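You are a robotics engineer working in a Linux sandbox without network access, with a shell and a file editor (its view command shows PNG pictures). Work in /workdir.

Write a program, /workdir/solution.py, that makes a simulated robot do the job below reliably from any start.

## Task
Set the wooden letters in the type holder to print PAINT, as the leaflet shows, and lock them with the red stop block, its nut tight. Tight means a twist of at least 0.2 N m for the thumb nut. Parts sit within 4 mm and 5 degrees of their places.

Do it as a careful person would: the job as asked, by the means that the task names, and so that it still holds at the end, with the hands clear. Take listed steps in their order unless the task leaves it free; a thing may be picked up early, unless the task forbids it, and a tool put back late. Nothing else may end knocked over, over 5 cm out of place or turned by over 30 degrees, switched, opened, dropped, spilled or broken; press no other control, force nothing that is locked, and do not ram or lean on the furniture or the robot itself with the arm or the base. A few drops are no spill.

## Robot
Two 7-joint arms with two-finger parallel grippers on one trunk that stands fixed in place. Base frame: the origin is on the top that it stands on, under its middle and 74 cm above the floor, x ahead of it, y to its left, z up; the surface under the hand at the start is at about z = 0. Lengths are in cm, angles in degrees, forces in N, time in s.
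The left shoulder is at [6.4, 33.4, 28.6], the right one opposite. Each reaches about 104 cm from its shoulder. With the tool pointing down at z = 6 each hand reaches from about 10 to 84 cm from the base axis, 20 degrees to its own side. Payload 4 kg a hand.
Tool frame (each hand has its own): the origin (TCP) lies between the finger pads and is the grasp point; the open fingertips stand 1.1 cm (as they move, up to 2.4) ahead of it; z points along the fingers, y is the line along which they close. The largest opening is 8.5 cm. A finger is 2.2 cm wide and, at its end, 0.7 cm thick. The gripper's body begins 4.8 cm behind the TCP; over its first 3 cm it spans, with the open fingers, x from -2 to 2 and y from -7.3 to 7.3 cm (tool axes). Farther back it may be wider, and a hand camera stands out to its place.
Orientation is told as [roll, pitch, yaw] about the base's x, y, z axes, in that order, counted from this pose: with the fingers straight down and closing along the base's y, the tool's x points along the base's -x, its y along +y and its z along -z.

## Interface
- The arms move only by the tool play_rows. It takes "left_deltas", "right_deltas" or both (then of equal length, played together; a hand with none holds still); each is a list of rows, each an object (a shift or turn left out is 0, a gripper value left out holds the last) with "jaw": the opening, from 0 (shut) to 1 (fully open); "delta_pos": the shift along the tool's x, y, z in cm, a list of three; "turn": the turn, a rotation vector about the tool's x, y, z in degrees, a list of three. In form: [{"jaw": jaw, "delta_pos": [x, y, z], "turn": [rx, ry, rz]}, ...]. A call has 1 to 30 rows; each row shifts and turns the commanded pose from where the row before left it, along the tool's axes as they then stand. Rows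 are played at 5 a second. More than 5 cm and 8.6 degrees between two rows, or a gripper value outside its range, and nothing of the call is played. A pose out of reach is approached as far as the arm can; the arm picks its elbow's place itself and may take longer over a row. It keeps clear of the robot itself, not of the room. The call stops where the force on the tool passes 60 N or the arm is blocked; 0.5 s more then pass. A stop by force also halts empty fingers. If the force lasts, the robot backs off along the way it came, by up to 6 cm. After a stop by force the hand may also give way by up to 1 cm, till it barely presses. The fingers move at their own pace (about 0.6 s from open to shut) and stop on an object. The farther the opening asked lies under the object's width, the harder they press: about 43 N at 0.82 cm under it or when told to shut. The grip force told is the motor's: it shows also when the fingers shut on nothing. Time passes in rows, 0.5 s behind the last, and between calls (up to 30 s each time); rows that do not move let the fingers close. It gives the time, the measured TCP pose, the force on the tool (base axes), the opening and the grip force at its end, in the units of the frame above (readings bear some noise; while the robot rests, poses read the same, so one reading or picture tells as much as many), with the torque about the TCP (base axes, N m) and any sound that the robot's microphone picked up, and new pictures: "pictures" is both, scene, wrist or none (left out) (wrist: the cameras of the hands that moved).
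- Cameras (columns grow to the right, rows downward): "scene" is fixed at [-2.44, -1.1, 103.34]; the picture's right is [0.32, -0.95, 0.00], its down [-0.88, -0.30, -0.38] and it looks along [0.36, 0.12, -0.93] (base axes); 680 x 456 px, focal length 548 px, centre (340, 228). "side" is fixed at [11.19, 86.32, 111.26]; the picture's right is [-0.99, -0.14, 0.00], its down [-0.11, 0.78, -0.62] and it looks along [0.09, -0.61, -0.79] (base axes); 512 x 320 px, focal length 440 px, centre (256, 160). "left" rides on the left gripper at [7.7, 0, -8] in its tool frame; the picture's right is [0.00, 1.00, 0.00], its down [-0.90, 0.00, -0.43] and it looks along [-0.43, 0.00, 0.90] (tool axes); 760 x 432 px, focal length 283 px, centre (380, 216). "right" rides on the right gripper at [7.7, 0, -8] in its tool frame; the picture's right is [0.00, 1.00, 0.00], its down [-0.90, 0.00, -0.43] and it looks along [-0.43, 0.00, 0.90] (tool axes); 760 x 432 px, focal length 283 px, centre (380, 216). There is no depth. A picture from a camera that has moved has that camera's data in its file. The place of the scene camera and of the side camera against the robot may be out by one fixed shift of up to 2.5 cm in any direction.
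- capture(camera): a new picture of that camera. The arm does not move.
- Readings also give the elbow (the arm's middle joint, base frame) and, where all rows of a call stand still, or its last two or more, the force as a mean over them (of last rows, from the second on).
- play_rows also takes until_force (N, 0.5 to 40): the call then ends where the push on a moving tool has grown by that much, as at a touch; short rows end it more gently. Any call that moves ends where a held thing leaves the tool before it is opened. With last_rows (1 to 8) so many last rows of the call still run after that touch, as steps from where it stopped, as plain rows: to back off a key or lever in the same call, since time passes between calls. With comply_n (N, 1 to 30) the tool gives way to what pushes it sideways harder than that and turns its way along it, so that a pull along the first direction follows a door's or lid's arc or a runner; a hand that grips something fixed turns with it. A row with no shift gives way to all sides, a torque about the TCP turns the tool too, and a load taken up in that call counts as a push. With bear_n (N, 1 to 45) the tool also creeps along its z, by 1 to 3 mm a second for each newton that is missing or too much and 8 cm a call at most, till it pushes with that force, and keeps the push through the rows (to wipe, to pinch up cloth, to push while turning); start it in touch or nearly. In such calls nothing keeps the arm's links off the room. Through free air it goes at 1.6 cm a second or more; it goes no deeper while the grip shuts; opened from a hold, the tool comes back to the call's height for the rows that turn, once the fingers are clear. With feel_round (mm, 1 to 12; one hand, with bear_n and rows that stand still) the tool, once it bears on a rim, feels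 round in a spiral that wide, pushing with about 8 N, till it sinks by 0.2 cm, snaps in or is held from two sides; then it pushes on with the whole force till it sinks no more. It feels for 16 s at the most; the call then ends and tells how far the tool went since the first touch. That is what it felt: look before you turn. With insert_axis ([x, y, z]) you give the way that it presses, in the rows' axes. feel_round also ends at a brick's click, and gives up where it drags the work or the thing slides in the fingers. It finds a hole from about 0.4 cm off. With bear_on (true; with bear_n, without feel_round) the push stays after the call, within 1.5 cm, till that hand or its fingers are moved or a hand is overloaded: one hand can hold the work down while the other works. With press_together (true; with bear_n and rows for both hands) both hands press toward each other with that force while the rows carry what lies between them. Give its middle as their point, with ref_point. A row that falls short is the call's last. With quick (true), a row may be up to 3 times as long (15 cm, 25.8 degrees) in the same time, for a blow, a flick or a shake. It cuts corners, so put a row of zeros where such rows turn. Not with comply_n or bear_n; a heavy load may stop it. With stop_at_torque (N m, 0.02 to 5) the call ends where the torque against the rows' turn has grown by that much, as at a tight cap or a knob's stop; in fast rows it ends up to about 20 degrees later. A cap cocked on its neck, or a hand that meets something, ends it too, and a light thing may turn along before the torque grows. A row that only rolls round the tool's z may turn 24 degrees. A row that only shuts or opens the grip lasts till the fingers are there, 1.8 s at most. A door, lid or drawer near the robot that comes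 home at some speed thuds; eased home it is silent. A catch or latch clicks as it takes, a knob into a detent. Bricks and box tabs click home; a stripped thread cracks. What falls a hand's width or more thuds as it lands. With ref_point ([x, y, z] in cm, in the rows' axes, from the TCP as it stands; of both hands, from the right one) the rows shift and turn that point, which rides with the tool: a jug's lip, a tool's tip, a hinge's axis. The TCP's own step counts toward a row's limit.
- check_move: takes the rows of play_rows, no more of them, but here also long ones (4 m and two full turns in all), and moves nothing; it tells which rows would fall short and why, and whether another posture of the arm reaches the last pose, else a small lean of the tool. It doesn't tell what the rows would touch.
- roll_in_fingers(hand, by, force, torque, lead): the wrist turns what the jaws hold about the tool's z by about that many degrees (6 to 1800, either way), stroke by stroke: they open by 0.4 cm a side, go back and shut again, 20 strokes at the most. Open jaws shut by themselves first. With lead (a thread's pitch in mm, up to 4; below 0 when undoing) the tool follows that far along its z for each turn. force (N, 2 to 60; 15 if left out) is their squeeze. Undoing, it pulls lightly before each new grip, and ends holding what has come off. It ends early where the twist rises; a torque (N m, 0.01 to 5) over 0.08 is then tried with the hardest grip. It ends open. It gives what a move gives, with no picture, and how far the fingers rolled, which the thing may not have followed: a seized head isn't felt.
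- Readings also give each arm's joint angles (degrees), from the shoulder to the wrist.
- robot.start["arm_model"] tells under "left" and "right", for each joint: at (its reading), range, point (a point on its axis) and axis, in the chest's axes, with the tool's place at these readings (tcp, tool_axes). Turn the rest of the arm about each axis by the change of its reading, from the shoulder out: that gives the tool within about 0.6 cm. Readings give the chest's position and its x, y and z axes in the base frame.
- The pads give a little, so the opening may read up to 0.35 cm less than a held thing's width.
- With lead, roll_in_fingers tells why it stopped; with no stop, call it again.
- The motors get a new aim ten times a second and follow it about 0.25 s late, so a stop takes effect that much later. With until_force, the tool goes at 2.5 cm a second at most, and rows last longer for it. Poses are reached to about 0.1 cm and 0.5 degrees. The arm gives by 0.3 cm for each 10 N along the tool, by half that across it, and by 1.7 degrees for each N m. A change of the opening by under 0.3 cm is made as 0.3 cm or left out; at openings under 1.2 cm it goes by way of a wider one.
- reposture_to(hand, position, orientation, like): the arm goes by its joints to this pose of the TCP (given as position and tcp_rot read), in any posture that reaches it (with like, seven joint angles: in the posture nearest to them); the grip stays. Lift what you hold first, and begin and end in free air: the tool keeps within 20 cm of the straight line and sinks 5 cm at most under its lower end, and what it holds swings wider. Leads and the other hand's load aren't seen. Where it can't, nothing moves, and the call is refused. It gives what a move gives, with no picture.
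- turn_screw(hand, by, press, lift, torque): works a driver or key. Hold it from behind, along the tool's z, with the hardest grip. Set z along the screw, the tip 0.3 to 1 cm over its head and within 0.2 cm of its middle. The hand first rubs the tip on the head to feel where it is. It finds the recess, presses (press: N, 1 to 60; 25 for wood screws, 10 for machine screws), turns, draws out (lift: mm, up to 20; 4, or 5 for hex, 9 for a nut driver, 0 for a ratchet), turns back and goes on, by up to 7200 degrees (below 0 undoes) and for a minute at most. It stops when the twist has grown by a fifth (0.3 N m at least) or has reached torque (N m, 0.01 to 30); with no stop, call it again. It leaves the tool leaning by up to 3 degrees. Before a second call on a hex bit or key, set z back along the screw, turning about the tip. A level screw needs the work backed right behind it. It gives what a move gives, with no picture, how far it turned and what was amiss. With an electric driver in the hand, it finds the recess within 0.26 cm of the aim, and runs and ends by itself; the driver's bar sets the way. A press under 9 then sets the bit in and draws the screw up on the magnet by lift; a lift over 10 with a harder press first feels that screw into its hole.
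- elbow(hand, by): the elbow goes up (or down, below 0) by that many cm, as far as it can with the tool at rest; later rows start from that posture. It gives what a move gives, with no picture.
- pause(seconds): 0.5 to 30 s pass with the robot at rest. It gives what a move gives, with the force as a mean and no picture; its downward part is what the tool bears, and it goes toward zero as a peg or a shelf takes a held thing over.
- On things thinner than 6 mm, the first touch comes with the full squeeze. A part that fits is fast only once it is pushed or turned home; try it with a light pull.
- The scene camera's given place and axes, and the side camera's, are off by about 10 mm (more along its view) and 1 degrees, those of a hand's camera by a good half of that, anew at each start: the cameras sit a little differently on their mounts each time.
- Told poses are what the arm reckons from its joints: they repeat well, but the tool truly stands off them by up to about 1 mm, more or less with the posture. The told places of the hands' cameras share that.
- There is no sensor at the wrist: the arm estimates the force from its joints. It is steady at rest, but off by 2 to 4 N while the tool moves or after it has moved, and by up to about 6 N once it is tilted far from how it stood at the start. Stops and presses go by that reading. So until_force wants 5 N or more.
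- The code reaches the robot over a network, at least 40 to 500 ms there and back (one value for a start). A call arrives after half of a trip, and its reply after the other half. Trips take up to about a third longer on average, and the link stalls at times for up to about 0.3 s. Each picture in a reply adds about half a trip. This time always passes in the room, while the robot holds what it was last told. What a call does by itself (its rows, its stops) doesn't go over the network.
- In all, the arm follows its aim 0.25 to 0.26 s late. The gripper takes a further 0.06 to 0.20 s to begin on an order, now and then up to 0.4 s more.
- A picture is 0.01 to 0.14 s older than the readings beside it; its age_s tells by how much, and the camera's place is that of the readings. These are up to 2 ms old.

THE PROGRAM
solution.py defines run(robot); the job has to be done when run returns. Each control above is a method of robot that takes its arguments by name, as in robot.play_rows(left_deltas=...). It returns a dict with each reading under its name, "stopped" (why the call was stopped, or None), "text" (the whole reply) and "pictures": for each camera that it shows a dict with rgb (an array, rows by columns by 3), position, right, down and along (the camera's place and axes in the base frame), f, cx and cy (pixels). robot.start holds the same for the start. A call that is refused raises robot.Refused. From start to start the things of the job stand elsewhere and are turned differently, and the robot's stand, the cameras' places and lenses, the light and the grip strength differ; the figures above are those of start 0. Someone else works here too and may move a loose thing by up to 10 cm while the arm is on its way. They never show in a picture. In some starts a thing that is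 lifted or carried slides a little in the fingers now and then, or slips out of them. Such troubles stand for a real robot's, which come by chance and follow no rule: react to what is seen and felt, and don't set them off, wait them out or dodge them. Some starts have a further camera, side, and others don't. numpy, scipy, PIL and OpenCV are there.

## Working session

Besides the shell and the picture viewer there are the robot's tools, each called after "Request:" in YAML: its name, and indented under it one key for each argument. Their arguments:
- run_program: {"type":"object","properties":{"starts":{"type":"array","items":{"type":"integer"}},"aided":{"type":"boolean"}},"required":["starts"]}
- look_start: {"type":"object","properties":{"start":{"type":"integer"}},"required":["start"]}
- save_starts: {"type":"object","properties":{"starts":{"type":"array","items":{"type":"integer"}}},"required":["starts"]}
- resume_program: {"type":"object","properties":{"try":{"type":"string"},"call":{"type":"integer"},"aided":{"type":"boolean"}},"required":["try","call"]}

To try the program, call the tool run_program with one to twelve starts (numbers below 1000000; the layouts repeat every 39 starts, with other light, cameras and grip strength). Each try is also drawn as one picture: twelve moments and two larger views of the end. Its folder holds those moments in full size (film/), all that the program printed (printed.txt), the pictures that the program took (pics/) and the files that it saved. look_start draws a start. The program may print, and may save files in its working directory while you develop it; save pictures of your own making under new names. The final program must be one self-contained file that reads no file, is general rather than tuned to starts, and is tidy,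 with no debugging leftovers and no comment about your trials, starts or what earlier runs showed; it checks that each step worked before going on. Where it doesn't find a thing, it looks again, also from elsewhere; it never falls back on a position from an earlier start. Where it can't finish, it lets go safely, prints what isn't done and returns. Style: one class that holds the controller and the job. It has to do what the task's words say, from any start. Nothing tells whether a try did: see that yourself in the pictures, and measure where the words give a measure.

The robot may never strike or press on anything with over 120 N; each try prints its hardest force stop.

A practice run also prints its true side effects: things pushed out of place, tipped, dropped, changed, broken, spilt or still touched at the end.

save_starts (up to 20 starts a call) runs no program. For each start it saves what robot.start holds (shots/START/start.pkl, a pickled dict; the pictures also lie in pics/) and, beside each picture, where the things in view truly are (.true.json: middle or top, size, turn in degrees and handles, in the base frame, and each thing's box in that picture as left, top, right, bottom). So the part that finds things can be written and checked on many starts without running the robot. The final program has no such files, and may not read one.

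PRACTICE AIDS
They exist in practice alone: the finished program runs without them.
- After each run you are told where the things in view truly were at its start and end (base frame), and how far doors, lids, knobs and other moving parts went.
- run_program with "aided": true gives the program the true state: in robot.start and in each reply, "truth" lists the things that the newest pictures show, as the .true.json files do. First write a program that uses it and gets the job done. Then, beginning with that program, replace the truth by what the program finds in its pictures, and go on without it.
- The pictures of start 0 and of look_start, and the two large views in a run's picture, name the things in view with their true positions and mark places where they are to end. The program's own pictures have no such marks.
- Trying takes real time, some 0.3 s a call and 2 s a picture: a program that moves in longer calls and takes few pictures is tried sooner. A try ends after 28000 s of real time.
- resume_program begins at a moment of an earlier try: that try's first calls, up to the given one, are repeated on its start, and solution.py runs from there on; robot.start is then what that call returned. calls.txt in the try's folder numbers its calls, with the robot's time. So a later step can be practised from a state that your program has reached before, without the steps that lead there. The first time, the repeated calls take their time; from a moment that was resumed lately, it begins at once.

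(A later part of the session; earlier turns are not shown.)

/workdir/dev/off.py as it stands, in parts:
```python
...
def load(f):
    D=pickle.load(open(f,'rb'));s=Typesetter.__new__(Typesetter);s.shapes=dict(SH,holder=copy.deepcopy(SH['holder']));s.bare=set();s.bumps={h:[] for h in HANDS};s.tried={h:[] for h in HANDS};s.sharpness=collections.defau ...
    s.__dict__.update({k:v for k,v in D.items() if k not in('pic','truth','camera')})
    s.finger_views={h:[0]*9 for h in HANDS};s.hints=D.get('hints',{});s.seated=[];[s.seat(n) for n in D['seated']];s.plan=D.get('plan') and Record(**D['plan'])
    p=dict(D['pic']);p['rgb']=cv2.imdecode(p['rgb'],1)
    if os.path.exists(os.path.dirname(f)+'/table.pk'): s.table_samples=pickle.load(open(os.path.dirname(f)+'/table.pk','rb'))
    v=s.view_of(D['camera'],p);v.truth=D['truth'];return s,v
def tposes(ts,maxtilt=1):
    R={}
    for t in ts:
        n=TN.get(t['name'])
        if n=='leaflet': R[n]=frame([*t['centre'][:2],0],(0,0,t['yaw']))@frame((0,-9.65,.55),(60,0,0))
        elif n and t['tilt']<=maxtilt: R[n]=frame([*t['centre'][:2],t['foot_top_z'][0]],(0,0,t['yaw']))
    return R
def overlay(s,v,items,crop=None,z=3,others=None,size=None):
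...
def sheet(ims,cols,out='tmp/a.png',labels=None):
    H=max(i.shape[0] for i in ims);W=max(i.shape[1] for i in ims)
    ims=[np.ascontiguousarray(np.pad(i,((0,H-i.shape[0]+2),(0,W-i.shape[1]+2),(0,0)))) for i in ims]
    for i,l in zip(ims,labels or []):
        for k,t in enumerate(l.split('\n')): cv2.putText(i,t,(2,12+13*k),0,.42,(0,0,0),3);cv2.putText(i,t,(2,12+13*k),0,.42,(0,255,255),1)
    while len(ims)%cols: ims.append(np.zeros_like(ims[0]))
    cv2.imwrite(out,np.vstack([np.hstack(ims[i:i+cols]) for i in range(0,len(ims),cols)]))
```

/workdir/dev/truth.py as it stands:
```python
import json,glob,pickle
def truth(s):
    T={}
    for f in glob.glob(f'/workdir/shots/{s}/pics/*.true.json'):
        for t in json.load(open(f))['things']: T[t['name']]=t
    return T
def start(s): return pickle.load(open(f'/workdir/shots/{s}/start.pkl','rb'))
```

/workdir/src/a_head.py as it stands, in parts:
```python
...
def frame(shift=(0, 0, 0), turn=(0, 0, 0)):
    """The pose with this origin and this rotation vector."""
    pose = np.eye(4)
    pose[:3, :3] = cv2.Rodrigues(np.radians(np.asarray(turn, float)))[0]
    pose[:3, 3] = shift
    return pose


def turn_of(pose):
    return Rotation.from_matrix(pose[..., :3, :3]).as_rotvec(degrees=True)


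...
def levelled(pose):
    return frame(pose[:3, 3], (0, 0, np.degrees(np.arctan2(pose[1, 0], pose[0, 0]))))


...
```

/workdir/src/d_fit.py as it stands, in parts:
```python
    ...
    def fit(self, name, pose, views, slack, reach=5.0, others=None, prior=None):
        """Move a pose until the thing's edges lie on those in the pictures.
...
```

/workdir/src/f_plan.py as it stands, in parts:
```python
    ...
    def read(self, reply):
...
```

Request:
run_program:
  starts: [103,45,46,47,48,49]
  aided: true

```text
start 103: the program ran to its end; ended at 619 s after 197 calls; force stops 0; side effects: none; picture: runs/023_start103/film.png
truly, at the start (base frame, cm): type holder middle [36.7, -5.4, 1.7], turned -101.0 degrees; letter t block middle [44.2, 37.3, 1.2], turned 103.0 degrees; letter n block middle [21.3, 34.2, 1.2], turned 14.0 degrees; letter i block middle [20.9, -1.3, 1.2], turned -10.0 degrees; letter a block middle [17.9, 6.3, 1.2], turned 178.0 degrees; letter p block middle [23.4, -14.8, 1.2], turned 69.0 degrees; stop block middle [33.1, -36.6, 1.5], turned -113.0 degrees; thumb nut middle [43.4, -27.8, 0.7], turned -157.0 degrees; poster type leaflet middle [58.2, -4.9, 13.3], turned -88.0 degrees; letter e block middle [39.4, 23.1, 1.8], turned -93.0 degrees; letter l block middle [30.5, 18.9, 1.8], turned -92.0 degrees; letter board middle [35.0, 21.5, 0.3], turned -90.0 degrees; stop block board middle [32.9, -33.3, 0.3], turned -79.0 degrees
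truly, at the end (base frame, cm): type holder middle [36.8, -5.3, 1.7], turned -101.0 degrees; letter t block middle [38.6, 3.8, 2.1], turned -101.0 degrees; letter n block middle [37.9, 0.3, 2.1], turned -101.0 degrees; letter i block middle [37.3, -2.2, 2.1], turned -101.0 degrees; letter a block middle [36.9, -4.9, 2.1], turned -101.0 degrees; letter p block middle [36.1, -8.4, 2.1], turned -101.0 degrees; stop block middle [35.3, -13.0, 1.8], turned -101.0 degrees; thumb nut middle [35.1, -13.9, 3.4], turned -135.0 degrees; purple painting shirt middle [37.0, 64.1, 0.6], its own corners (two of the hem, then the upper outer ends) [[20.3, 41.0, 0.8], [53.6, 41.0, 0.3], [62.2, 75.5, 0.3], [11.8, 75.5, 0.8]], the middle of its top edge [37.0, 84.4, 0.6], 100% lying open; orange painting shirt middle [33.0, 64.1, 0.2], its own corners (two of the hem, then the upper outer ends) [[16.3, 41.0, 0.2], [49.7, 41.0, 0.2], [58.2, 75.6, 0.2], [7.8, 75.6, 0.3]], the middle of its top edge [33.0, 84.4, 0.2], 100% lying open; stop block board middle [32.9, -33.3, 0.3], turned -79.0 degrees; letter e block middle [39.4, 23.1, 1.8], turned -93.0 degrees; pink rag middle [25.9, -79.7, 1.8], its own corners [[25.5, -83.4, 0.1], [30.3, -71.7, 0.3], [28.6, -74.4, 2.5], [19.4, -90.8, 0.1]], 29% lying open; letter board middle [35.0, 21.5, 0.3], turned -90.0 degrees
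PAINT is set and locked. cpu 114 MB 224

start 45: the program ran to its end; ended at 527 s after 168 calls; force stops 0; side effects: none; picture: runs/023_start45/film.png
truly, at the start (base frame, cm): type holder middle [25.0, -6.5, 1.7], turned -90.0 degrees; letter t block middle [32.0, 12.8, 1.8], turned 123.0 degrees; letter n block middle [34.5, -11.0, 1.2], turned -92.0 degrees; letter i block middle [25.9, 36.5, 1.2], turned 165.0 degrees; letter a block middle [14.2, -13.5, 1.2], turned 129.0 degrees; letter p block middle [40.2, 28.8, 1.2], turned 66.0 degrees; stop block middle [34.3, -25.4, 0.9], turned -94.0 degrees; thumb nut middle [21.6, -23.1, 1.3], turned -178.0 degrees; poster type leaflet middle [50.3, -5.1, 13.3], turned -93.0 degrees; letter e block middle [29.4, 23.1, 1.8], turned -93.0 degrees; stop block board middle [24.4, -29.7, 0.3], turned -85.0 degrees
truly, at the end (base frame, cm): type holder middle [25.0, -6.5, 1.7], turned -90.0 degrees; letter t block middle [25.0, 2.8, 2.1], turned -90.0 degrees; letter n block middle [25.0, -0.8, 2.1], turned -90.0 degrees; letter i block middle [25.0, -3.4, 2.1], turned 90.0 degrees; letter a block middle [25.0, -6.1, 2.1], turned -90.0 degrees; letter p block middle [25.0, -9.7, 2.1], turned -90.0 degrees; stop block middle [25.0, -14.3, 1.8], turned -90.0 degrees; thumb nut middle [25.0, -15.3, 3.4], turned -162.0 degrees; poster type leaflet middle [50.3, -5.1, 13.3], turned -93.0 degrees; stop block board middle [24.4, -29.7, 0.3], turned -85.0 degrees
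PAINT is set and locked. cpu 77 MB 216

start 46: the program ran to its end; ended at 651 s after 213 calls; force stops 0; side effects: none; picture: runs/023_start46/film.png
truly, at the start (base frame, cm): type holder middle [35.3, -4.9, 1.7], turned -89.0 degrees; letter t block middle [23.1, 16.6, 1.5], turned 52.0 degrees; letter n block middle [19.9, 8.8, 1.2], turned 41.0 degrees; letter i block middle [31.4, 24.1, 1.8], turned 176.0 degrees; letter a block middle [17.7, 0.0, 1.2], turned 145.0 degrees; letter p block middle [52.2, 33.3, 1.2], turned -102.0 degrees; stop block middle [23.8, -29.2, 0.9], turned 48.0 degrees; thumb nut middle [24.9, -19.7, 0.7], turned 70.0 degrees; stop block board middle [36.4, -33.1, 0.3], turned -74.0 degrees; poster type leaflet middle [57.7, -5.6, 13.3], turned -86.0 degrees; letter e block middle [39.0, 22.3, 1.8], turned -96.0 degrees; letter l block middle [29.9, 18.5, 1.8], turned -95.0 degrees; letter board middle [34.5, 20.9, 0.3], turned -93.0 degrees
truly, at the end (base frame, cm): type holder middle [35.3, -4.9, 1.7], turned -88.0 degrees; letter t block middle [35.0, 4.4, 2.1], turned -88.0 degrees; letter n block middle [35.2, 0.8, 2.1], turned 92.0 degrees; letter i block middle [35.2, -1.8, 2.1], turned 92.0 degrees; letter a block middle [35.3, -4.5, 2.1], turned -88.0 degrees; letter p block middle [35.4, -8.1, 2.1], turned -88.0 degrees; stop block middle [35.5, -12.7, 1.8], turned -88.0 degrees; thumb nut middle [35.5, -13.7, 3.4], turned 123.0 degrees; purple painting shirt middle [37.0, 64.1, 0.6], its own corners (two of the hem, then the upper outer ends) [[20.3, 41.0, 0.8], [53.6, 41.0, 0.3], [62.1, 75.5, 0.3], [11.8, 75.5, 0.8]], the middle of its top edge [37.0, 84.4, 0.6], 100% lying open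; orange painting shirt middle [33.0, 64.1, 0.2], its own corners (two of the hem, then the upper outer ends) [[16.3, 41.0, 0.2], [49.6, 41.0, 0.2], [58.2, 75.6, 0.2], [7.7, 75.6, 0.3]], the middle of its top edge [33.0, 84.4, 0.2], 100% lying open; stop block board middle [36.4, -33.1, 0.3], turned -74.0 degrees; letter e block middle [39.0, 22.3, 1.8], turned -96.0 degrees; pink rag middle [25.9, -79.7, 1.8], its own corners [[25.6, -83.3, 0.1], [30.3, -71.7, 0.3], [28.6, -74.4, 2.5], [19.4, -90.8, 0.1]], 29% lying open; letter board middle [34.5, 20.9, 0.3], turned -93.0 degrees
Setback: stopped (right hand): the held thing left the tool; | I isn't properly in the fingers | I isn't properly in the fingers | P is no longer where it was | PAINT is set and locked. cpu 104 MB 219

start 47: the program ran to its end; ended at 788 s after 277 calls; force stops 0; side effects: none; picture: runs/023_start47/film.png
truly, at the start (base frame, cm): type holder middle [33.8, -4.2, 1.7], turned -87.0 degrees; letter t block middle [15.8, 9.7, 1.2], turned 65.0 degrees; letter n block middle [49.4, 27.2, 1.2], turned 137.0 degrees; letter i block middle [43.9, 8.3, 0.8], turned 82.0 degrees; letter a block middle [23.2, 0.8, 1.2], turned 72.0 degrees; letter p block middle [20.0, 23.2, 1.2], turned -141.0 degrees; stop block middle [39.4, -31.5, 1.5], turned 113.0 degrees; thumb nut middle [25.3, -22.2, 0.7], turned 153.0 degrees; poster type leaflet middle [59.1, -8.7, 13.3], turned -88.0 degrees; letter e block middle [39.4, 23.1, 1.8], turned -93.0 degrees; letter board middle [35.0, 21.5, 0.3], turned -90.0 degrees; letter l block middle [30.5, 18.9, 1.8], turned -92.0 degrees; stop block board middle [34.9, -34.3, 0.3], turned -84.0 degrees
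truly, at the end (base frame, cm): type holder middle [33.8, -4.2, 1.7], turned -87.0 degrees; letter t block middle [33.4, 5.1, 2.1], turned -88.0 degrees; letter n block middle [33.5, 1.6, 2.1], turned 92.0 degrees; letter i block middle [33.6, -1.0, 2.1], turned -88.0 degrees; letter a block middle [33.8, -3.8, 2.1], turned -88.0 degrees; letter p block middle [33.9, -7.4, 2.1], turned -88.0 degrees; stop block middle [34.1, -12.0, 1.8], turned -88.0 degrees; thumb nut middle [34.2, -13.0, 3.4], turned 150.0 degrees; purple painting shirt middle [37.0, 64.1, 0.6], its own corners (two of the hem, then the upper outer ends) [[20.3, 41.0, 0.8], [53.6, 41.0, 0.3], [62.1, 75.5, 0.3], [11.8, 75.5, 0.8]], the middle of its top edge [37.0, 84.4, 0.6], 100% lying open; orange painting shirt middle [33.0, 64.1, 0.2], its own corners (two of the hem, then the upper outer ends) [[16.3, 41.0, 0.2], [49.6, 41.0, 0.2], [58.2, 75.6, 0.2], [7.7, 75.6, 0.3]], the middle of its top edge [33.0, 84.4, 0.2], 100% lying open; stop block board middle [34.9, -34.3, 0.3], turned -84.0 degrees; letter e block middle [39.4, 23.1, 1.8], turned -93.0 degrees; pink rag middle [25.9, -79.7, 1.8], its own corners [[25.6, -83.3, 0.1], [30.3, -71.7, 0.3], [28.6, -74.4, 2.5], [19.4, -90.8, 0.1]], 29% lying open; letter board middle [35.0, 21.5, 0.3], turned -90.0 degrees
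T isn't properly in the fingers | N doesn't go into the channel | N isn't properly in the fingers | Setback: stopped (left hand): the held thing left the tool;  | I sits askew in the fingers | PAINT is set and locked. cpu 153 MB 244

start 48: the program ran to its end; ended at 752 s after 262 calls; force stops 0; side effects: none; picture: runs/023_start48/film.png
truly, at the start (base frame, cm): type holder middle [36.5, -18.2, 1.7], turned -81.0 degrees; letter t block middle [37.4, 26.7, 1.2], turned -18.0 degrees; letter n block middle [12.3, 20.3, 1.2], turned 4.0 degrees; letter i block middle [21.2, -4.2, 1.2], turned -32.0 degrees; letter a block middle [25.0, -15.3, 1.2], turned 19.0 degrees; letter p block middle [49.7, 24.6, 1.2], turned -78.0 degrees; stop block middle [42.1, -41.3, 1.5], turned -124.0 degrees; thumb nut middle [21.4, -30.0, 0.7], turned -173.0 degrees; stop block board middle [36.7, -42.8, 0.3], turned -106.0 degrees; letter l block middle [30.5, 8.9, 1.8], turned -92.0 degrees; poster type leaflet middle [57.7, -14.0, 13.3], turned -89.0 degrees; letter e block middle [39.4, 13.1, 1.8], turned -93.0 degrees; letter board middle [35.0, 11.5, 0.3], turned -90.0 degrees
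truly, at the end (base frame, cm): type holder middle [36.5, -18.2, 1.7], turned -81.0 degrees; letter t block middle [35.0, -9.0, 2.1], turned -81.0 degrees; letter n block middle [35.6, -12.5, 2.1], turned -81.0 degrees; letter i block middle [36.0, -15.1, 2.1], turned -81.0 degrees; letter a block middle [36.4, -17.8, 2.1], turned -81.0 degrees; letter p block middle [37.0, -21.4, 2.1], turned -81.0 degrees; stop block middle [37.7, -25.9, 1.8], turned -82.0 degrees; thumb nut middle [37.8, -26.9, 3.4], turned -118.0 degrees; purple painting shirt middle [37.0, 54.1, 0.6], its own corners (two of the hem, then the upper outer ends) [[20.3, 31.0, 0.8], [53.6, 31.0, 0.3], [62.2, 65.5, 0.3], [11.8, 65.5, 0.8]], the middle of its top edge [37.0, 74.4, 0.6], 100% lying open; orange painting shirt middle [33.0, 54.1, 0.2], its own corners (two of the hem, then the upper outer ends) [[16.3, 31.0, 0.2], [49.7, 31.0, 0.2], [58.2, 65.6, 0.2], [7.8, 65.6, 0.3]], the middle of its top edge [33.0, 74.4, 0.2], 100% lying open; stop block board middle [36.7, -42.8, 0.3], turned -106.0 degrees
Setback: stopped (left hand): the held thing left the tool;  | T doesn't go into the channel | T doesn't go into the channel | T doesn't go into the channel | T is no longer where it was | PAINT is set and locked. cpu 106 MB 222

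start 49: the program ran to its end; ended at 541 s after 173 calls; force stops 0; side effects: none; picture: runs/023_start49/film.png
truly, at the start (base frame, cm): type holder middle [33.9, -6.1, 1.7], turned -103.0 degrees; letter t block middle [21.9, 3.1, 1.2], turned 172.0 degrees; letter n block middle [47.9, 24.4, 1.2], turned 134.0 degrees; letter i block middle [15.9, 9.7, 1.2], turned -153.0 degrees; letter a block middle [21.8, -14.8, 1.2], turned 64.0 degrees; letter p block middle [44.8, 9.1, 1.5], turned -41.0 degrees; stop block middle [40.8, -25.0, 1.5], turned 126.0 degrees; thumb nut middle [21.6, -22.7, 0.7], turned -103.0 degrees; letter e block middle [39.4, 23.1, 1.8], turned -93.0 degrees; letter l block middle [30.5, 18.9, 1.8], turned -92.0 degrees; letter board middle [35.0, 21.5, 0.3], turned -90.0 degrees; poster type leaflet middle [59.9, -7.6, 13.3], turned -92.0 degrees; stop block board middle [34.5, -31.4, 0.3], turned -103.0 degrees
truly, at the end (base frame, cm): type holder middle [33.9, -6.1, 1.7], turned -102.0 degrees; letter t block middle [36.0, 3.0, 2.1], turned -102.0 degrees; letter n block middle [35.2, -0.5, 2.1], turned 78.0 degrees; letter i block middle [34.6, -3.0, 2.1], turned -102.0 degrees; letter a block middle [34.0, -5.7, 2.1], turned -102.0 degrees; letter p block middle [33.2, -9.2, 2.1], turned -102.0 degrees; stop block middle [32.2, -13.7, 1.8], turned -102.0 degrees; thumb nut middle [32.0, -14.7, 3.4], turned -79.0 degrees; purple painting shirt middle [37.0, 64.1, 0.6], its own corners (two of the hem, then the upper outer ends) [[20.3, 41.0, 0.8], [53.6, 41.0, 0.3], [62.1, 75.5, 0.3], [11.8, 75.5, 0.8]], the middle of its top edge [37.0, 84.4, 0.6], 100% lying open; orange painting shirt middle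 [33.0, 64.1, 0.2], its own corners (two of the hem, then the upper outer ends) [[16.3, 41.0, 0.2], [49.6, 41.0, 0.2], [58.2, 75.6, 0.2], [7.7, 75.6, 0.3]], the middle of its top edge [33.0, 84.4, 0.2], 100% lying open; stop block board middle [34.4, -31.4, 0.3], turned -103.0 degrees; letter e block middle [39.4, 23.1, 1.8], turned -93.0 degrees; pink rag middle [25.9, -79.7, 1.8], its own corners [[25.6, -83.3, 0.1], [30.3, -71.7, 0.3], [28.6, -74.4, 2.5], [19.4, -90.8, 0.1]], 29% lying open; letter board middle [35.0, 21.5, 0.3], turned -90.0 degrees
T is no longer where it was | PAINT is set and locked. cpu 94 MB 221
```

```bash
cd /workdir && cat dev/b.sh dev/n.sh && grep -n "Setback" runs/023_start48/log.txt && sed -n 1,135p runs/023_start48/log.txt | cut -c1-190 | tail -n +22
```

```text
#!/bin/bash
# usage: b.sh N RUNDIRS... : the N lines before each setback
n=$1; shift
for r in "$@"; do echo "== $r"; grep -v "picture" runs/$r/log.txt | sed 's/ F \[[^]]*\]//; s/np.float64//; s/ \[[-0-9]*, [-0-9]*, [-0-9]*, [-0-9]*, [-0-9]*, [-0-9]*, [-0-9]*\]//' | grep -B$n "^Setback\|^Giving" | cut -c1-${W:-125}; done
#!/bin/bash
# usage: n.sh RUNDIR PATTERN COUNT : compact log from the first match on
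f=runs/$1/log.txt; n=$(grep -n "$2" $f | head -1 | cut -d: -f1); tail -n +$n $f | grep -v "picture\|set_jaws" | sed 's/ F \[[^]]*\]//; s/np.float64//; s/the twist at the wrist rose to the/ /' | cut -c1-${4:-175} | head -$3
35:Setback: stopped (left hand): the held thing left the tool; the commanded pose is now the measured one
67:Setback: the T doesn't go into the channel
99:Setback: the T doesn't go into the channel
131:Setback: the T doesn't go into the channel
149:Setback: the T is no longer where it was
#13 approach/travel/swing l 56.2 [37.23, 26.67, 12.25] [-0.5, 0.6, 162.1] F [-0.1, 0.1, 1.1] w 8.51 [12, 18, 0, 126, 1, 36, 6] 
#14 approach/picture left
  spot T 3.5 s L:0.1 E:0.1 T:0.0 missed ['holder', 'N', 'I', 'A', 'P', 'stop', 'nut']
  plan T 0.6 s ('left', 305, np.float64(4.8), False)
#15 straddle/set_jaws l 62.1 [37.2, 26.58, 12.25] [-0.6, 0.5, 162.0] F [0.3, 0.2, 0.8] w 5.72  
#16 straddle/glide l 63.4 [37.4, 26.77, 6.36] [0.0, 0.4, 162.5] F [0.4, 1.4, 1.3] w 5.72  
#17 straddle/picture left
  close T 0.83 [37.44 26.7  -0.  ] 0.0 [-0.02 -0.   -0.02] [0.2 0.5 0.1]
#18 straddle/glide l 64.5 [37.36, 26.69, 5.41] [0.3, -0.1, 162.2] F [-0.4, -0.2, 0.3] w 5.72  
#19 straddle/glide l 66.9 [37.43, 26.68, 3.22] [0.2, -0.1, 162.2] F [-0.6, 0.0, 1.0] w 5.72  
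#20 take/set_jaws l 68.5 [37.45, 26.69, 3.19] [-0.1, 0.0, 162.1] F [-0.5, 0.2, 0.1] w 4.81  
#21 take/rise/glide l 69.8 [37.39, 26.68, 8.7] [-0.1, 0.0, 162.2] F [-0.8, 0.4, 1.4] w 4.81  
#22 carry/travel/swing l 73.2 [35.04, -9.68, 8.52] [-0.1, 0.1, 98.2] F [-0.3, 1.3, 0.2] w 4.0 [55, 42, -1, 90, 1, 49, 25] stopped (left hand): the held thing left the tool; the commanded pos
Setback: stopped (left hand): the held thing left the tool; the commanded pose is now the measured one
#23 recover/release/set_jaws l 74.3 [35.05, -9.67, 8.51] [-0.1, 0.0, 98.2] F [-0.2, 1.3, 0.3] w 5.69  
#24 recover/release/glide l 75.9 [35.08, -9.67, 15.55] [-0.2, 0.1, 98.2] F [0.3, 0.5, 1.6] w 5.69  
#25 look_at/travel/swing l 79.2 [35.76, -6.41, 18.96] [0.0, 25.0, 90.0] F [0.4, -1.3, 0.1] w 5.69 [28, 24, -18, 108, -20, 33, 62] 
#26 find/look_at/picture left
  spot T 3.1 s leaflet: holder:0.1 A:0.1 T:0.1 I:0.0 nut:0.1 missed ['N', 'P', 'stop', 'L', 'E']
  plan T 0.6 s ('left', 871, np.float64(4.8), False)
#27 approach/travel/swing l 85.7 [35.1, -9.79, 12.9] [-0.1, -0.1, 98.2] F [-0.7, 1.4, 2.4] w 5.69 [56, 38, 0, 87, 0, 55, 26] 
#28 approach/set_jaws l 86.8 [35.11, -9.79, 12.91] [-0.1, -0.1, 98.2] F [-0.7, 1.4, 2.7] w 8.48  
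#29 approach/picture left
  spot T 2.7 s L:0.2 A:0.1 E:0.2 T:0.1 I:0.2 missed ['holder', 'N', 'P', 'stop', 'nut', 'leaflet']
  plan T 0.6 s ('left', 397, np.float64(4.8), False)
#30 straddle/set_jaws l 91.6 [35.11, -9.79, 12.9] [-0.1, -0.1, 98.2] F [-0.8, 1.5, 2.7] w 5.69  
#31 straddle/glide l 92.9 [35.2, -9.7, 7.11] [0.2, -1.0, 98.2] F [-0.3, 1.2, 1.0] w 5.69  
#32 straddle/picture left
  close T 0.95 [35.16 -9.66  0.78] 0.0 [ 0.02  0.   -0.03] [ 0.2 -0.8 -0.2]
#33 straddle/glide l 94.0 [35.11, -9.6, 6.25] [-0.2, 0.2, 98.2] F [-1.0, 0.8, 2.0] w 5.69  
#34 straddle/glide l 96.5 [35.05, -9.76, 3.92] [-0.2, 0.2, 98.1] F [-1.1, -0.1, 0.5] w 5.69  
#35 take/set_jaws l 98.2 [35.1, -9.73, 3.97] [0.2, 0.0, 98.2] F [-0.9, 0.6, 0.5] w 4.81  
#36 take/rise/glide l 99.6 [35.09, -9.75, 9.43] [0.2, 0.0, 98.1] F [0.8, -0.1, -0.2] w 4.81  
#37 carry/travel/swing l 100.8 [35.15, -9.61, 8.44] [0.2, 0.0, 98.7] F [0.8, 1.2, 0.4] w 4.81 [56, 42, 1, 89, -1, 49, 27] 
#38 lower/aim/picture left
  held T 0.88 [-0.11 -0.01  0.03] [-0.   2.1  0.1]
  holder 0.56 [ 0.    0.07 -0.1 ] [0.  0.  0.1]
#39 insert/lower/glide l 103.1 [35.18, -9.94, 5.6] [-0.3, -1.9, 98.7] F [-0.1, 0.9, 0.8] w 4.81  
#40 lower/aim/picture left
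  held T 0.83 [ 0.01  0.   -0.05] [ 0.  -1.  -0.1]
  holder 0.64 [-0.08  1.03  0.15] [ 0.1  0.  -0. ]
#41 insert/glide l 105.7 [36.26, -9.47, 5.29] [0.1, -1.4, 98.7] F [-0.1, 0.9, 0.9] w 4.81  
#42 insert/glide l 108.0 [36.26, -9.61, 4.87] [-0.5, -0.9, 98.3] F [0.1, 1.2, 1.3] w 4.81  stopped in row 8 (left hand): touch
#43 insert l 125.1 [36.64, -9.5, 4.87] [-0.4, -1.0, 97.4] F [0.3, 1.7, 7.4] w 4.81  the left tool went since the first touch: [0.38, 0.09, 0.0]
#44 insert l 141.9 [36.03, -9.35, 4.86] [-0.2, -0.5, 98.0] F [-1.5, -0.8, 8.9] w 4.81  the left tool went since the first touch: [-0.59, 0.18, -0.02]
Setback: the T doesn't go into the channel
#45 recover/rise/glide l 143.1 [36.14, -8.94, 8.42] [0.0, -1.2, 98.1] F [-0.2, 0.7, 0.3] w 4.81  
#46 carry/travel/swing l 146.1 [19.98, 7.77, 7.71] [-0.1, -1.1, 98.0] F [-0.4, 0.0, -0.1] w 4.81 [59, 23, -2, 133, 3, 25, 17] 
#47 recover/put_down/glide l 150.5 [20.0, 7.88, 3.11] [0.0, -1.2, 98.0] F [0.5, 1.5, 1.5] w 4.81  
#48 put_down/release/set_jaws l 151.4 [20.0, 7.88, 3.11] [0.0, -1.2, 98.0] F [0.3, 1.4, 0.3] w 5.69  
#49 put_down/release/glide l 153.0 [19.99, 7.75, 10.15] [0.0, -1.1, 98.1] F [-0.8, 0.4, 0.5] w 5.69  
  plan T 0.6 s ('left', 406, np.float64(4.8), False)
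#50 approach/travel/swing l 154.6 [20.03, 8.07, 12.13] [0.1, 0.0, 98.0] F [0.4, -0.1, 0.1] w 5.69 [59, 15, -2, 131, 1, 34, 21] 
#51 approach/set_jaws l 155.8 [20.03, 8.08, 12.14] [0.1, 0.0, 98.0] F [0.3, -0.1, 0.2] w 8.48  
#52 approach/picture left
  spot T 2.4 s T:0.0 L:0.1 E:0.1 P:0.1 N:0.1 missed ['holder', 'I', 'A', 'stop', 'nut', 'leaflet']
  plan T 0.5 s ('left', 412, np.float64(4.8), False)
#53 straddle/set_jaws l 160.1 [20.03, 8.08, 12.14] [0.1, 0.0, 98.0] F [0.5, -0.2, 0.1] w 5.69  
#54 straddle/glide l 161.4 [20.01, 8.08, 6.36] [0.0, 0.5, 98.1] F [0.4, 1.9, 0.9] w 5.69  
#55 straddle/picture left
  close T 0.84 [20.03  8.03 -0.  ] 0.0 [-0.05 -0.   -0.02] [ 0.1  0.8 -0.1]
#56 straddle/glide l 162.6 [19.92, 8.0, 5.46] [-0.2, 0.1, 98.4] F [-0.2, -0.5, 1.3] w 5.69  
#57 straddle/glide l 165.2 [20.05, 8.07, 3.09] [-0.1, 0.2, 98.5] F [-0.7, 1.6, 1.1] w 5.69  
#58 take/set_jaws l 166.7 [20.05, 8.06, 3.13] [0.3, -0.1, 98.5] F [0.2, 1.5, 0.8] w 4.81  
#59 take/rise/glide l 168.2 [19.99, 8.07, 8.66] [0.3, -0.1, 98.5] F [1.0, 0.2, 0.8] w 4.81  
#60 carry/travel/swing l 171.2 [36.2, -9.32, 8.52] [0.0, 0.0, 98.5] F [0.8, 1.4, 1.6] w 4.81 [54, 42, -1, 89, 1, 49, 26] 
#61 lower/aim/picture left
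  held T 0.9 [-0.01  0.01  0.44] [ 0.   1.3 -0.2]
  holder 0.49 [-0.    0.02 -0.  ] [-0. -0. -0.]
#62 insert/lower/glide l 173.3 [36.22, -9.31, 6.07] [0.0, -1.6, 98.4] F [-0.6, 0.3, 0.3] w 4.81  
#63 lower/aim/picture left
  held T 0.91 [-0.06 -0.01  0.09] [-0.  -0.1 -0. ]
  holder 0.64 [-0.1   0.01 -0.02] [-0.   0.   0.1]
#64 insert/glide l 175.0 [36.21, -9.33, 5.78] [0.1, -1.7, 98.4] F [-0.7, 0.6, 0.8] w 4.81  
#65 insert/glide l 177.0 [36.21, -9.41, 5.44] [-0.3, -1.1, 98.6] F [-0.3, 1.1, 2.2] w 4.81  stopped in row 7 (left hand): touch
#66 insert l 194.2 [36.5, -9.42, 5.41] [-0.4, -1.3, 97.7] F [0.3, 3.2, 8.1] w 4.81  the left tool went since the first touch: [0.29, 0.01, -0.01]
#67 insert l 211.1 [35.96, -9.24, 5.41] [-0.3, -0.7, 98.5] F [-1.3, -2.3, 8.5] w 4.81  the left tool went since the first touch: [-0.53, 0.18, 0.01]
Setback: the T doesn't go into the channel
#68 recover/rise/glide l 212.3 [36.09, -8.99, 8.49] [-0.3, -1.0, 98.5] F [-1.0, 0.7, 0.6] w 4.81  
#69 carry/travel/swing l 215.3 [20.01, 7.86, 8.19] [-0.3, -1.0, 98.4] F [0.3, 0.9, 0.3] w 4.81 [59, 22, -2, 133, 4, 26, 17] 
#70 recover/put_down/glide l 219.7 [20.08, 7.95, 3.68] [-0.2, -1.0, 98.5] F [-0.1, -0.8, 5.0] w 4.81  
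#71 put_down/release/set_jaws l 220.7 [20.03, 7.99, 3.63] [-0.2, -1.0, 98.5] F [0.1, 1.4, 1.0] w 5.69  
#72 put_down/release/glide l 222.3 [19.96, 7.89, 10.64] [-0.2, -0.9, 98.5] F [-0.1, -0.6, 0.8] w 5.69  
  plan T 0.7 s ('left', 563, np.float64(4.8), False)
#73 approach/travel/swing l 223.9 [20.02, 8.13, 12.21] [-0.1, 0.2, 98.5] F [-0.9, -0.6, 1.0] w 5.69 [59, 15, -2, 131, 1, 34, 20] 
#74 approach/set_jaws l 225.1 [20.02, 8.12, 12.2] [-0.1, 0.2, 98.5] F [-0.7, -0.5, 1.1] w 8.48  
#75 approach/picture left
  spot T 3.2 s T:0.0 L:0.1 E:0.2 P:0.1 N:0.1 missed ['holder', 'I', 'A', 'stop', 'nut', 'leaflet']
  plan T 0.6 s ('left', 561, np.float64(4.8), False)
#76 straddle/set_jaws l 230.3 [20.02, 8.13, 12.2] [-0.1, 0.1, 98.5] F [-0.8, -0.6, 1.1] w 5.69  
#77 straddle/glide l 231.7 [20.08, 7.98, 6.37] [-0.2, 0.6, 98.5] F [-0.8, 0.1, 1.4] w 5.69  
#78 straddle/picture left
  close T 0.84 [20.1   7.98 -0.  ] 0.0 [-0.02 -0.01 -0.02] [-0.2  0.4 -0. ]
#79 straddle/glide l 232.7 [20.05, 8.0, 5.43] [-0.1, 0.1, 98.5] F [-1.1, -0.4, 1.9] w 5.69  
#80 straddle/glide l 235.1 [20.09, 8.03, 3.18] [-0.1, 0.0, 98.5] F [0.8, 1.5, 2.4] w 5.69  
#81 take/set_jaws l 236.7 [20.09, 8.03, 3.19] [-0.1, 0.1, 98.5] F [0.7, 1.7, 2.6] w 4.81  
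#82 take/rise/glide l 238.0 [20.1, 8.09, 8.67] [-0.1, 0.1, 98.5] F [0.8, -0.1, 0.8] w 4.81  
#83 carry/travel/swing l 241.0 [36.2, -9.15, 8.52] [0.0, 0.0, 98.5] F [-0.6, 0.1, 1.2] w 4.81 [53, 42, -1, 89, 1, 49, 26] 
#84 lower/aim/picture left
  held T 0.88 [-0.05 -0.    0.04] [-0.   0.7 -0. ]
  holder 0.48 [-0.   -0.02  0.03] [ 0.  -0.  -0.1]
#85 insert/lower/glide l 243.1 [36.13, -9.31, 5.72] [-0.2, -0.5, 98.5] F [0.6, 0.0, 0.6] w 4.81  
#86 lower/aim/picture left
  held T 0.89 [ 0.01 -0.   -0.01] [ 0.   0.2 -0. ]
  holder 0.64 [-0.12  0.   -0.04] [-0.   0.   0.1]
#87 insert/glide l 244.8 [36.23, -9.1, 5.46] [0.2, -0.8, 98.5] F [0.8, -0.7, 0.1] w 4.81  
#88 insert/glide l 247.0 [36.19, -9.22, 4.96] [-0.1, -0.5, 98.9] F [0.5, 0.3, 0.9] w 4.81  stopped in row 8 (left hand): touch
#89 insert l 264.2 [36.58, -9.15, 4.92] [-0.3, -0.4, 97.8] F [-0.7, 4.2, 9.7] w 4.81  the left tool went since the first touch: [0.4, 0.11, 0.0]
#90 insert l 280.9 [36.11, -8.87, 4.91] [-0.1, -0.1, 98.7] F [-2.4, -0.8, 9.3] w 4.81  the left tool went since the first touch: [-0.49, 0.3, 0.0]
Setback: the T doesn't go into the channel
#91 recover/rise/glide l 282.1 [36.15, -8.61, 8.53] [0.0, -0.7, 98.7] F [-0.2, 0.2, 1.4] w 4.81  
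#92 carry/travel/swing l 285.1 [19.96, 7.93, 7.75] [0.0, -0.8, 98.7] F [-0.3, 0.8, 0.4] w 4.81 [59, 23, -2, 133, 3, 25, 17] 
#93 recover/put_down/glide l 289.5 [19.96, 7.98, 3.19] [0.0, -0.8, 98.7] F [-1.2, 1.9, 1.6] w 4.81  
#94 put_down/release/set_jaws l 290.6 [19.96, 7.98, 3.19] [0.0, -0.8, 98.7] F [-0.8, 1.7, 0.9] w 5.69  
```

```bash
cd /workdir && cat dev/off.py && ls dev tmp | head -80 && sed -n 131,160p runs/023_start48/log.txt | cut -c1-170
```

```text
# offline helpers: exec(open('dev/off.py').read())
import sys,os;sys.path.insert(0,'dev');os.environ['OPENBLAS_NUM_THREADS']=os.environ['OMP_NUM_THREADS']='1'
import pickle,glob,time,os
from truth import *
exec(''.join(open(f).read() for f in sorted(glob.glob('src/[a-z]_*.py'))))
np.set_printoptions(suppress=True,linewidth=200,precision=2)
cv2.setNumThreads(1)
TN={'type holder':'holder','stop block':'stop','thumb nut':'nut','poster type leaflet':'leaflet',**{f'letter {c.lower()} block':c for c in WIDTH}}
import copy;SH=Typesetter.build_shapes();PL=Typesetter(Record(start=start(0))).places
def load(f):
    D=pickle.load(open(f,'rb'));s=Typesetter.__new__(Typesetter);s.shapes=dict(SH,holder=copy.deepcopy(SH['holder']));s.bare=set();s.bumps={h:[] for h in HANDS};s.tried={h:[] for h in HANDS};s.sharpness=collections.defaultdict(float);s.places=PL
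    s.__dict__.update({k:v for k,v in D.items() if k not in('pic','truth','camera')})
    s.finger_views={h:[0]*9 for h in HANDS};s.hints=D.get('hints',{});s.seated=[];[s.seat(n) for n in D['seated']];s.plan=D.get('plan') and Record(**D['plan'])
    p=dict(D['pic']);p['rgb']=cv2.imdecode(p['rgb'],1)
    if os.path.exists(os.path.dirname(f)+'/table.pk'): s.table_samples=pickle.load(open(os.path.dirname(f)+'/table.pk','rb'))
    v=s.view_of(D['camera'],p);v.truth=D['truth'];return s,v
def tposes(ts,maxtilt=1):
    R={}
    for t in ts:
        n=TN.get(t['name'])
        if n=='leaflet': R[n]=frame([*t['centre'][:2],0],(0,0,t['yaw']))@frame((0,-9.65,.55),(60,0,0))
        elif n and t['tilt']<=maxtilt: R[n]=frame([*t['centre'][:2],t['foot_top_z'][0]],(0,0,t['yaw']))
    return R
def overlay(s,v,items,crop=None,z=3,others=None,size=None):
    im=cv2.resize(np.clip(v.rgb,0,255).astype(np.uint8)[...,::-1],None,fx=z,fy=z,interpolation=cv2.INTER_CUBIC);A=[]
    for n,P in items:
        pts,g,off,w=s.match_edges(n,P,v,2,s.things if others is None else others);at=s.pixels(v,pts);A.append(s.pixels(v,apply(inv(s.eye(v))@P,s.shapes[n].corners)))
        for a,o,ww in zip(at,off,w): cv2.circle(im,tuple(np.int32(((a+.5)*z-.5)*16).tolist()),24,(0,255,0) if abs(o)<.8 and ww>.2 else (0,0,255) if ww>.2 else (255,0,0),-1,cv2.LINE_AA,4)
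    if crop:
        A=np.vstack(A);lo=np.clip(A.min(0)-crop,0,2*v.centre-10).astype(int)*z;hi=np.maximum(A.max(0)+crop,10).astype(int)*z;im=im[lo[1]:hi[1],lo[0]:hi[0]]
    if size: k=size/max(im.shape[:2]);im=cv2.resize(im,None,fx=k,fy=k,interpolation=cv2.INTER_AREA if k<1 else cv2.INTER_LINEAR)
    return np.ascontiguousarray(im)
def sheet(ims,cols,out='tmp/a.png',labels=None):
    H=max(i.shape[0] for i in ims);W=max(i.shape[1] for i in ims)
    ims=[np.ascontiguousarray(np.pad(i,((0,H-i.shape[0]+2),(0,W-i.shape[1]+2),(0,0)))) for i in ims]
    for i,l in zip(ims,labels or []):
        for k,t in enumerate(l.split('\n')): cv2.putText(i,t,(2,12+13*k),0,.42,(0,0,0),3);cv2.putText(i,t,(2,12+13*k),0,.42,(0,255,255),1)
    while len(ims)%cols: ims.append(np.zeros_like(ims[0]))
    cv2.imwrite(out,np.vstack([np.hstack(ims[i:i+cols]) for i in range(0,len(ims),cols)]))
dev:
b.sh
ba0.py
base.py
build.sh
col.py
core.py
det.py
drop.py
fingerfit.py
heldv.py
l.sh
leaf.py
lean.py
maps.py
meas.py
mont.py
n.sh
nut.py
off.py
post.py
q.py
shapefit.py
sheet.py
show.py
stat.py
sub.py
t1.py
tail.py
truth.py
want.py

tmp:
a.png
b.png
c.png
cal32.pkl
col.pkl
det.pkl
e.py
fingers.pkl
p
prof.py
shape.pkl
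sheet0.png
sheet12.png
sheet18.png
sheet24.png
sheet30.png
sheet36.png
sheet6.png
src_bak1
t.py
t1.py
t2.py
Setback: the T doesn't go into the channel
#91 recover/rise/glide l 282.1 [36.15, -8.61, 8.53] [0.0, -0.7, 98.7] F [-0.2, 0.2, 1.4] w 4.81  
#92 carry/travel/swing l 285.1 [19.96, 7.93, 7.75] [0.0, -0.8, 98.7] F [-0.3, 0.8, 0.4] w 4.81 [59, 23, -2, 133, 3, 25, 17] 
#93 recover/put_down/glide l 289.5 [19.96, 7.98, 3.19] [0.0, -0.8, 98.7] F [-1.2, 1.9, 1.6] w 4.81  
#94 put_down/release/set_jaws l 290.6 [19.96, 7.98, 3.19] [0.0, -0.8, 98.7] F [-0.8, 1.7, 0.9] w 5.69  
#95 put_down/release/glide l 292.2 [20.03, 7.97, 10.17] [0.0, -0.7, 98.7] F [-0.4, 1.3, 0.2] w 5.69  
  plan T 0.6 s ('right', 653, np.float64(4.8), False)
#96 travel/travel/swing l 295.6 [39.47, 23.95, 20.17] [-0.4, -0.3, 154.4] F [0.5, 0.9, -0.1] w 5.69 [15, 13, -1, 113, 1, 54, 10] 
#97 travel/travel/swing l 298.3 [37.11, 51.0, 33.01] [0.3, 0.1, -150.0] F [0.3, 0.0, 1.5] w 5.69 [-28, 7, 3, 95, -1, 78, 1] 
#98 approach/travel/swing r 301.3 [44.5, -18.57, 22.73] [0.2, 0.1, -145.8] F [0.5, -1.4, -0.1] w 8.51 [20, 18, 0, 100, 0, 62, 14] 
#99 approach/travel/swing r 304.2 [20.01, 8.01, 12.09] [-0.1, 0.1, -81.3] F [0.4, -0.1, 1.2] w 8.51 [70, 30, -2, 105, 1, 46, 27] 
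#100 approach/picture right
  spot T 3.1 s A:0.1 T:0.1 L:0.1 E:0.2 I:0.1 missed ['holder', 'N', 'P', 'stop', 'nut', 'leaflet']
  plan T 0.8 s ('right', 319, np.float64(4.8), False)
#101 straddle/set_jaws r 309.6 [19.92, 8.05, 12.11] [-0.1, 0.1, -81.3] F [0.7, 0.0, 0.8] w 5.72  
#102 straddle/glide r 310.9 [20.1, 7.82, 6.38] [-0.2, 0.1, -81.4] F [-0.1, -1.0, -0.1] w 5.72  
#103 straddle/picture right
  close T 0.05 [20.02  7.93 -0.  ] 0.0 [ 0.   -0.01 -0.  ] [-0.  -0.1 -0. ]
Setback: the T is no longer where it was
#104 recover/release/glide r 312.8 [20.02, 7.9, 13.47] [-0.1, 0.2, -81.3] F [0.7, -1.0, 0.9] w 5.72  
  plan T 0.6 s ('right', 470, np.float64(4.8), False)
#105 approach/travel/swing r 314.4 [20.03, 7.94, 12.17] [-0.2, 0.1, -81.3] F [0.4, -1.3, 0.0] w 5.72 [69, 30, -3, 105, 2, 46, 26] 
#106 approach/set_jaws r 315.4 [20.02, 7.94, 12.16] [-0.2, 0.1, -81.3] F [0.3, -1.4, 0.0] w 8.51  
#107 approach/picture right
  spot T 2.8 s A:0.1 L:0.2 E:0.2 T:0.0 I:0.1 missed ['holder', 'N', 'P', 'stop', 'nut', 'leaflet']
  plan T 0.6 s ('right', 537, np.float64(4.8), False)
#108 approach/travel/swing r 320.5 [11.21, 5.92, 12.23] [0.2, -0.6, -81.5] F [0.3, -0.2, 0.3] w 8.51 [84, 26, 2, 112, -1, 43, 17] 
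#109 approach/picture right
  spot T 3.1 s A:0.1 T:0.0 L:0.3 missed ['holder', 'N', 'I', 'P', 'stop', 'nut', 'E']
  plan T 0.6 s ('right', 449, np.float64(4.8), False)
```

```bash
cd /workdir && cat > tmp/t.py <<'E'
exec(open('dev/off.py').read())
ims=[];L=[]
for f in ['runs/023_start48/v038_left.pkl','runs/023_start48/v040_left.pkl']:
    s,v=load(f)
    T=tposes(v.truth).get('holder');print(T is not None)
    others={**s.things,**{n:v.carrier@p for n,p in s.held.items()}}
    g=levelled(s.things['holder']);g[2,3]=0
    for a in (0,-.25,.25,-1,1):
        for r in (4,8):
            p,q=s.fit('holder',g@frame((0,a,0)),[v],(0.3,0.3,0.1,0.3,0.3,2),r,others,prior=g)
            print(a,r,round(q,2),(inv(g)@p)[:3,3],turn_of(inv(g)@p))
            if a in(0,1) and r==4: ims.append(overlay(s,v,[('holder',p)],z=1,others=others));L.append(f'{a} {q:.2f}')
sheet(ims,2,labels=L)
E
python tmp/t.py
```

```text
True
0 4 0.56 [ 0.    0.07 -0.15] [-0.02 -0.05  0.06]
0 8 0.56 [ 0.    0.07 -0.15] [-0.02 -0.05  0.06]
-0.25 4 0.56 [ 0.    0.07 -0.15] [-0.02 -0.05  0.06]
-0.25 8 0.56 [ 0.    0.07 -0.15] [-0.02 -0.05  0.06]
0.25 4 0.56 [ 0.    0.07 -0.15] [-0.02 -0.05  0.06]
0.25 8 0.56 [ 0.    0.07 -0.15] [-0.02 -0.05  0.06]
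-1 4 0.47 [ 0.   -1.11 -0.03] [ 0.02 -0.    0.2 ]
-1 8 0.47 [ 0.   -1.11 -0.03] [ 0.02 -0.    0.2 ]
1 4 0.51 [0.   1.13 0.01] [-0.02 -0.   -0.05]
1 8 0.51 [0.   1.13 0.01] [-0.02 -0.   -0.05]
True
0 4 0.55 [-0.22 -0.03 -0.17] [0.02 0.01 0.07]
0 8 0.42 [ 0.   -0.02 -0.17] [ 0.02 -0.03  0.06]
-0.25 4 0.55 [-0.22 -0.03 -0.17] [0.02 0.01 0.07]
-0.25 8 0.55 [-0.22 -0.03 -0.17] [0.02 0.01 0.07]
0.25 4 0.21 [-0.03  0.2   0.01] [-0.    0.01 -0.62]
0.25 8 0.42 [ 0.   -0.02 -0.17] [ 0.02 -0.03  0.06]
-1 4 0.5 [ 0.01 -1.14 -0.19] [-0.   -0.08  0.2 ]
-1 8 0.5 [ 0.01 -1.14 -0.19] [-0.   -0.08  0.2 ]
1 4 0.64 [-0.09  1.04 -0.  ] [-0.02  0.01 -0.01]
1 8 0.64 [-0.08  1.04 -0.  ] [-0.02  0.01 -0.01]
```

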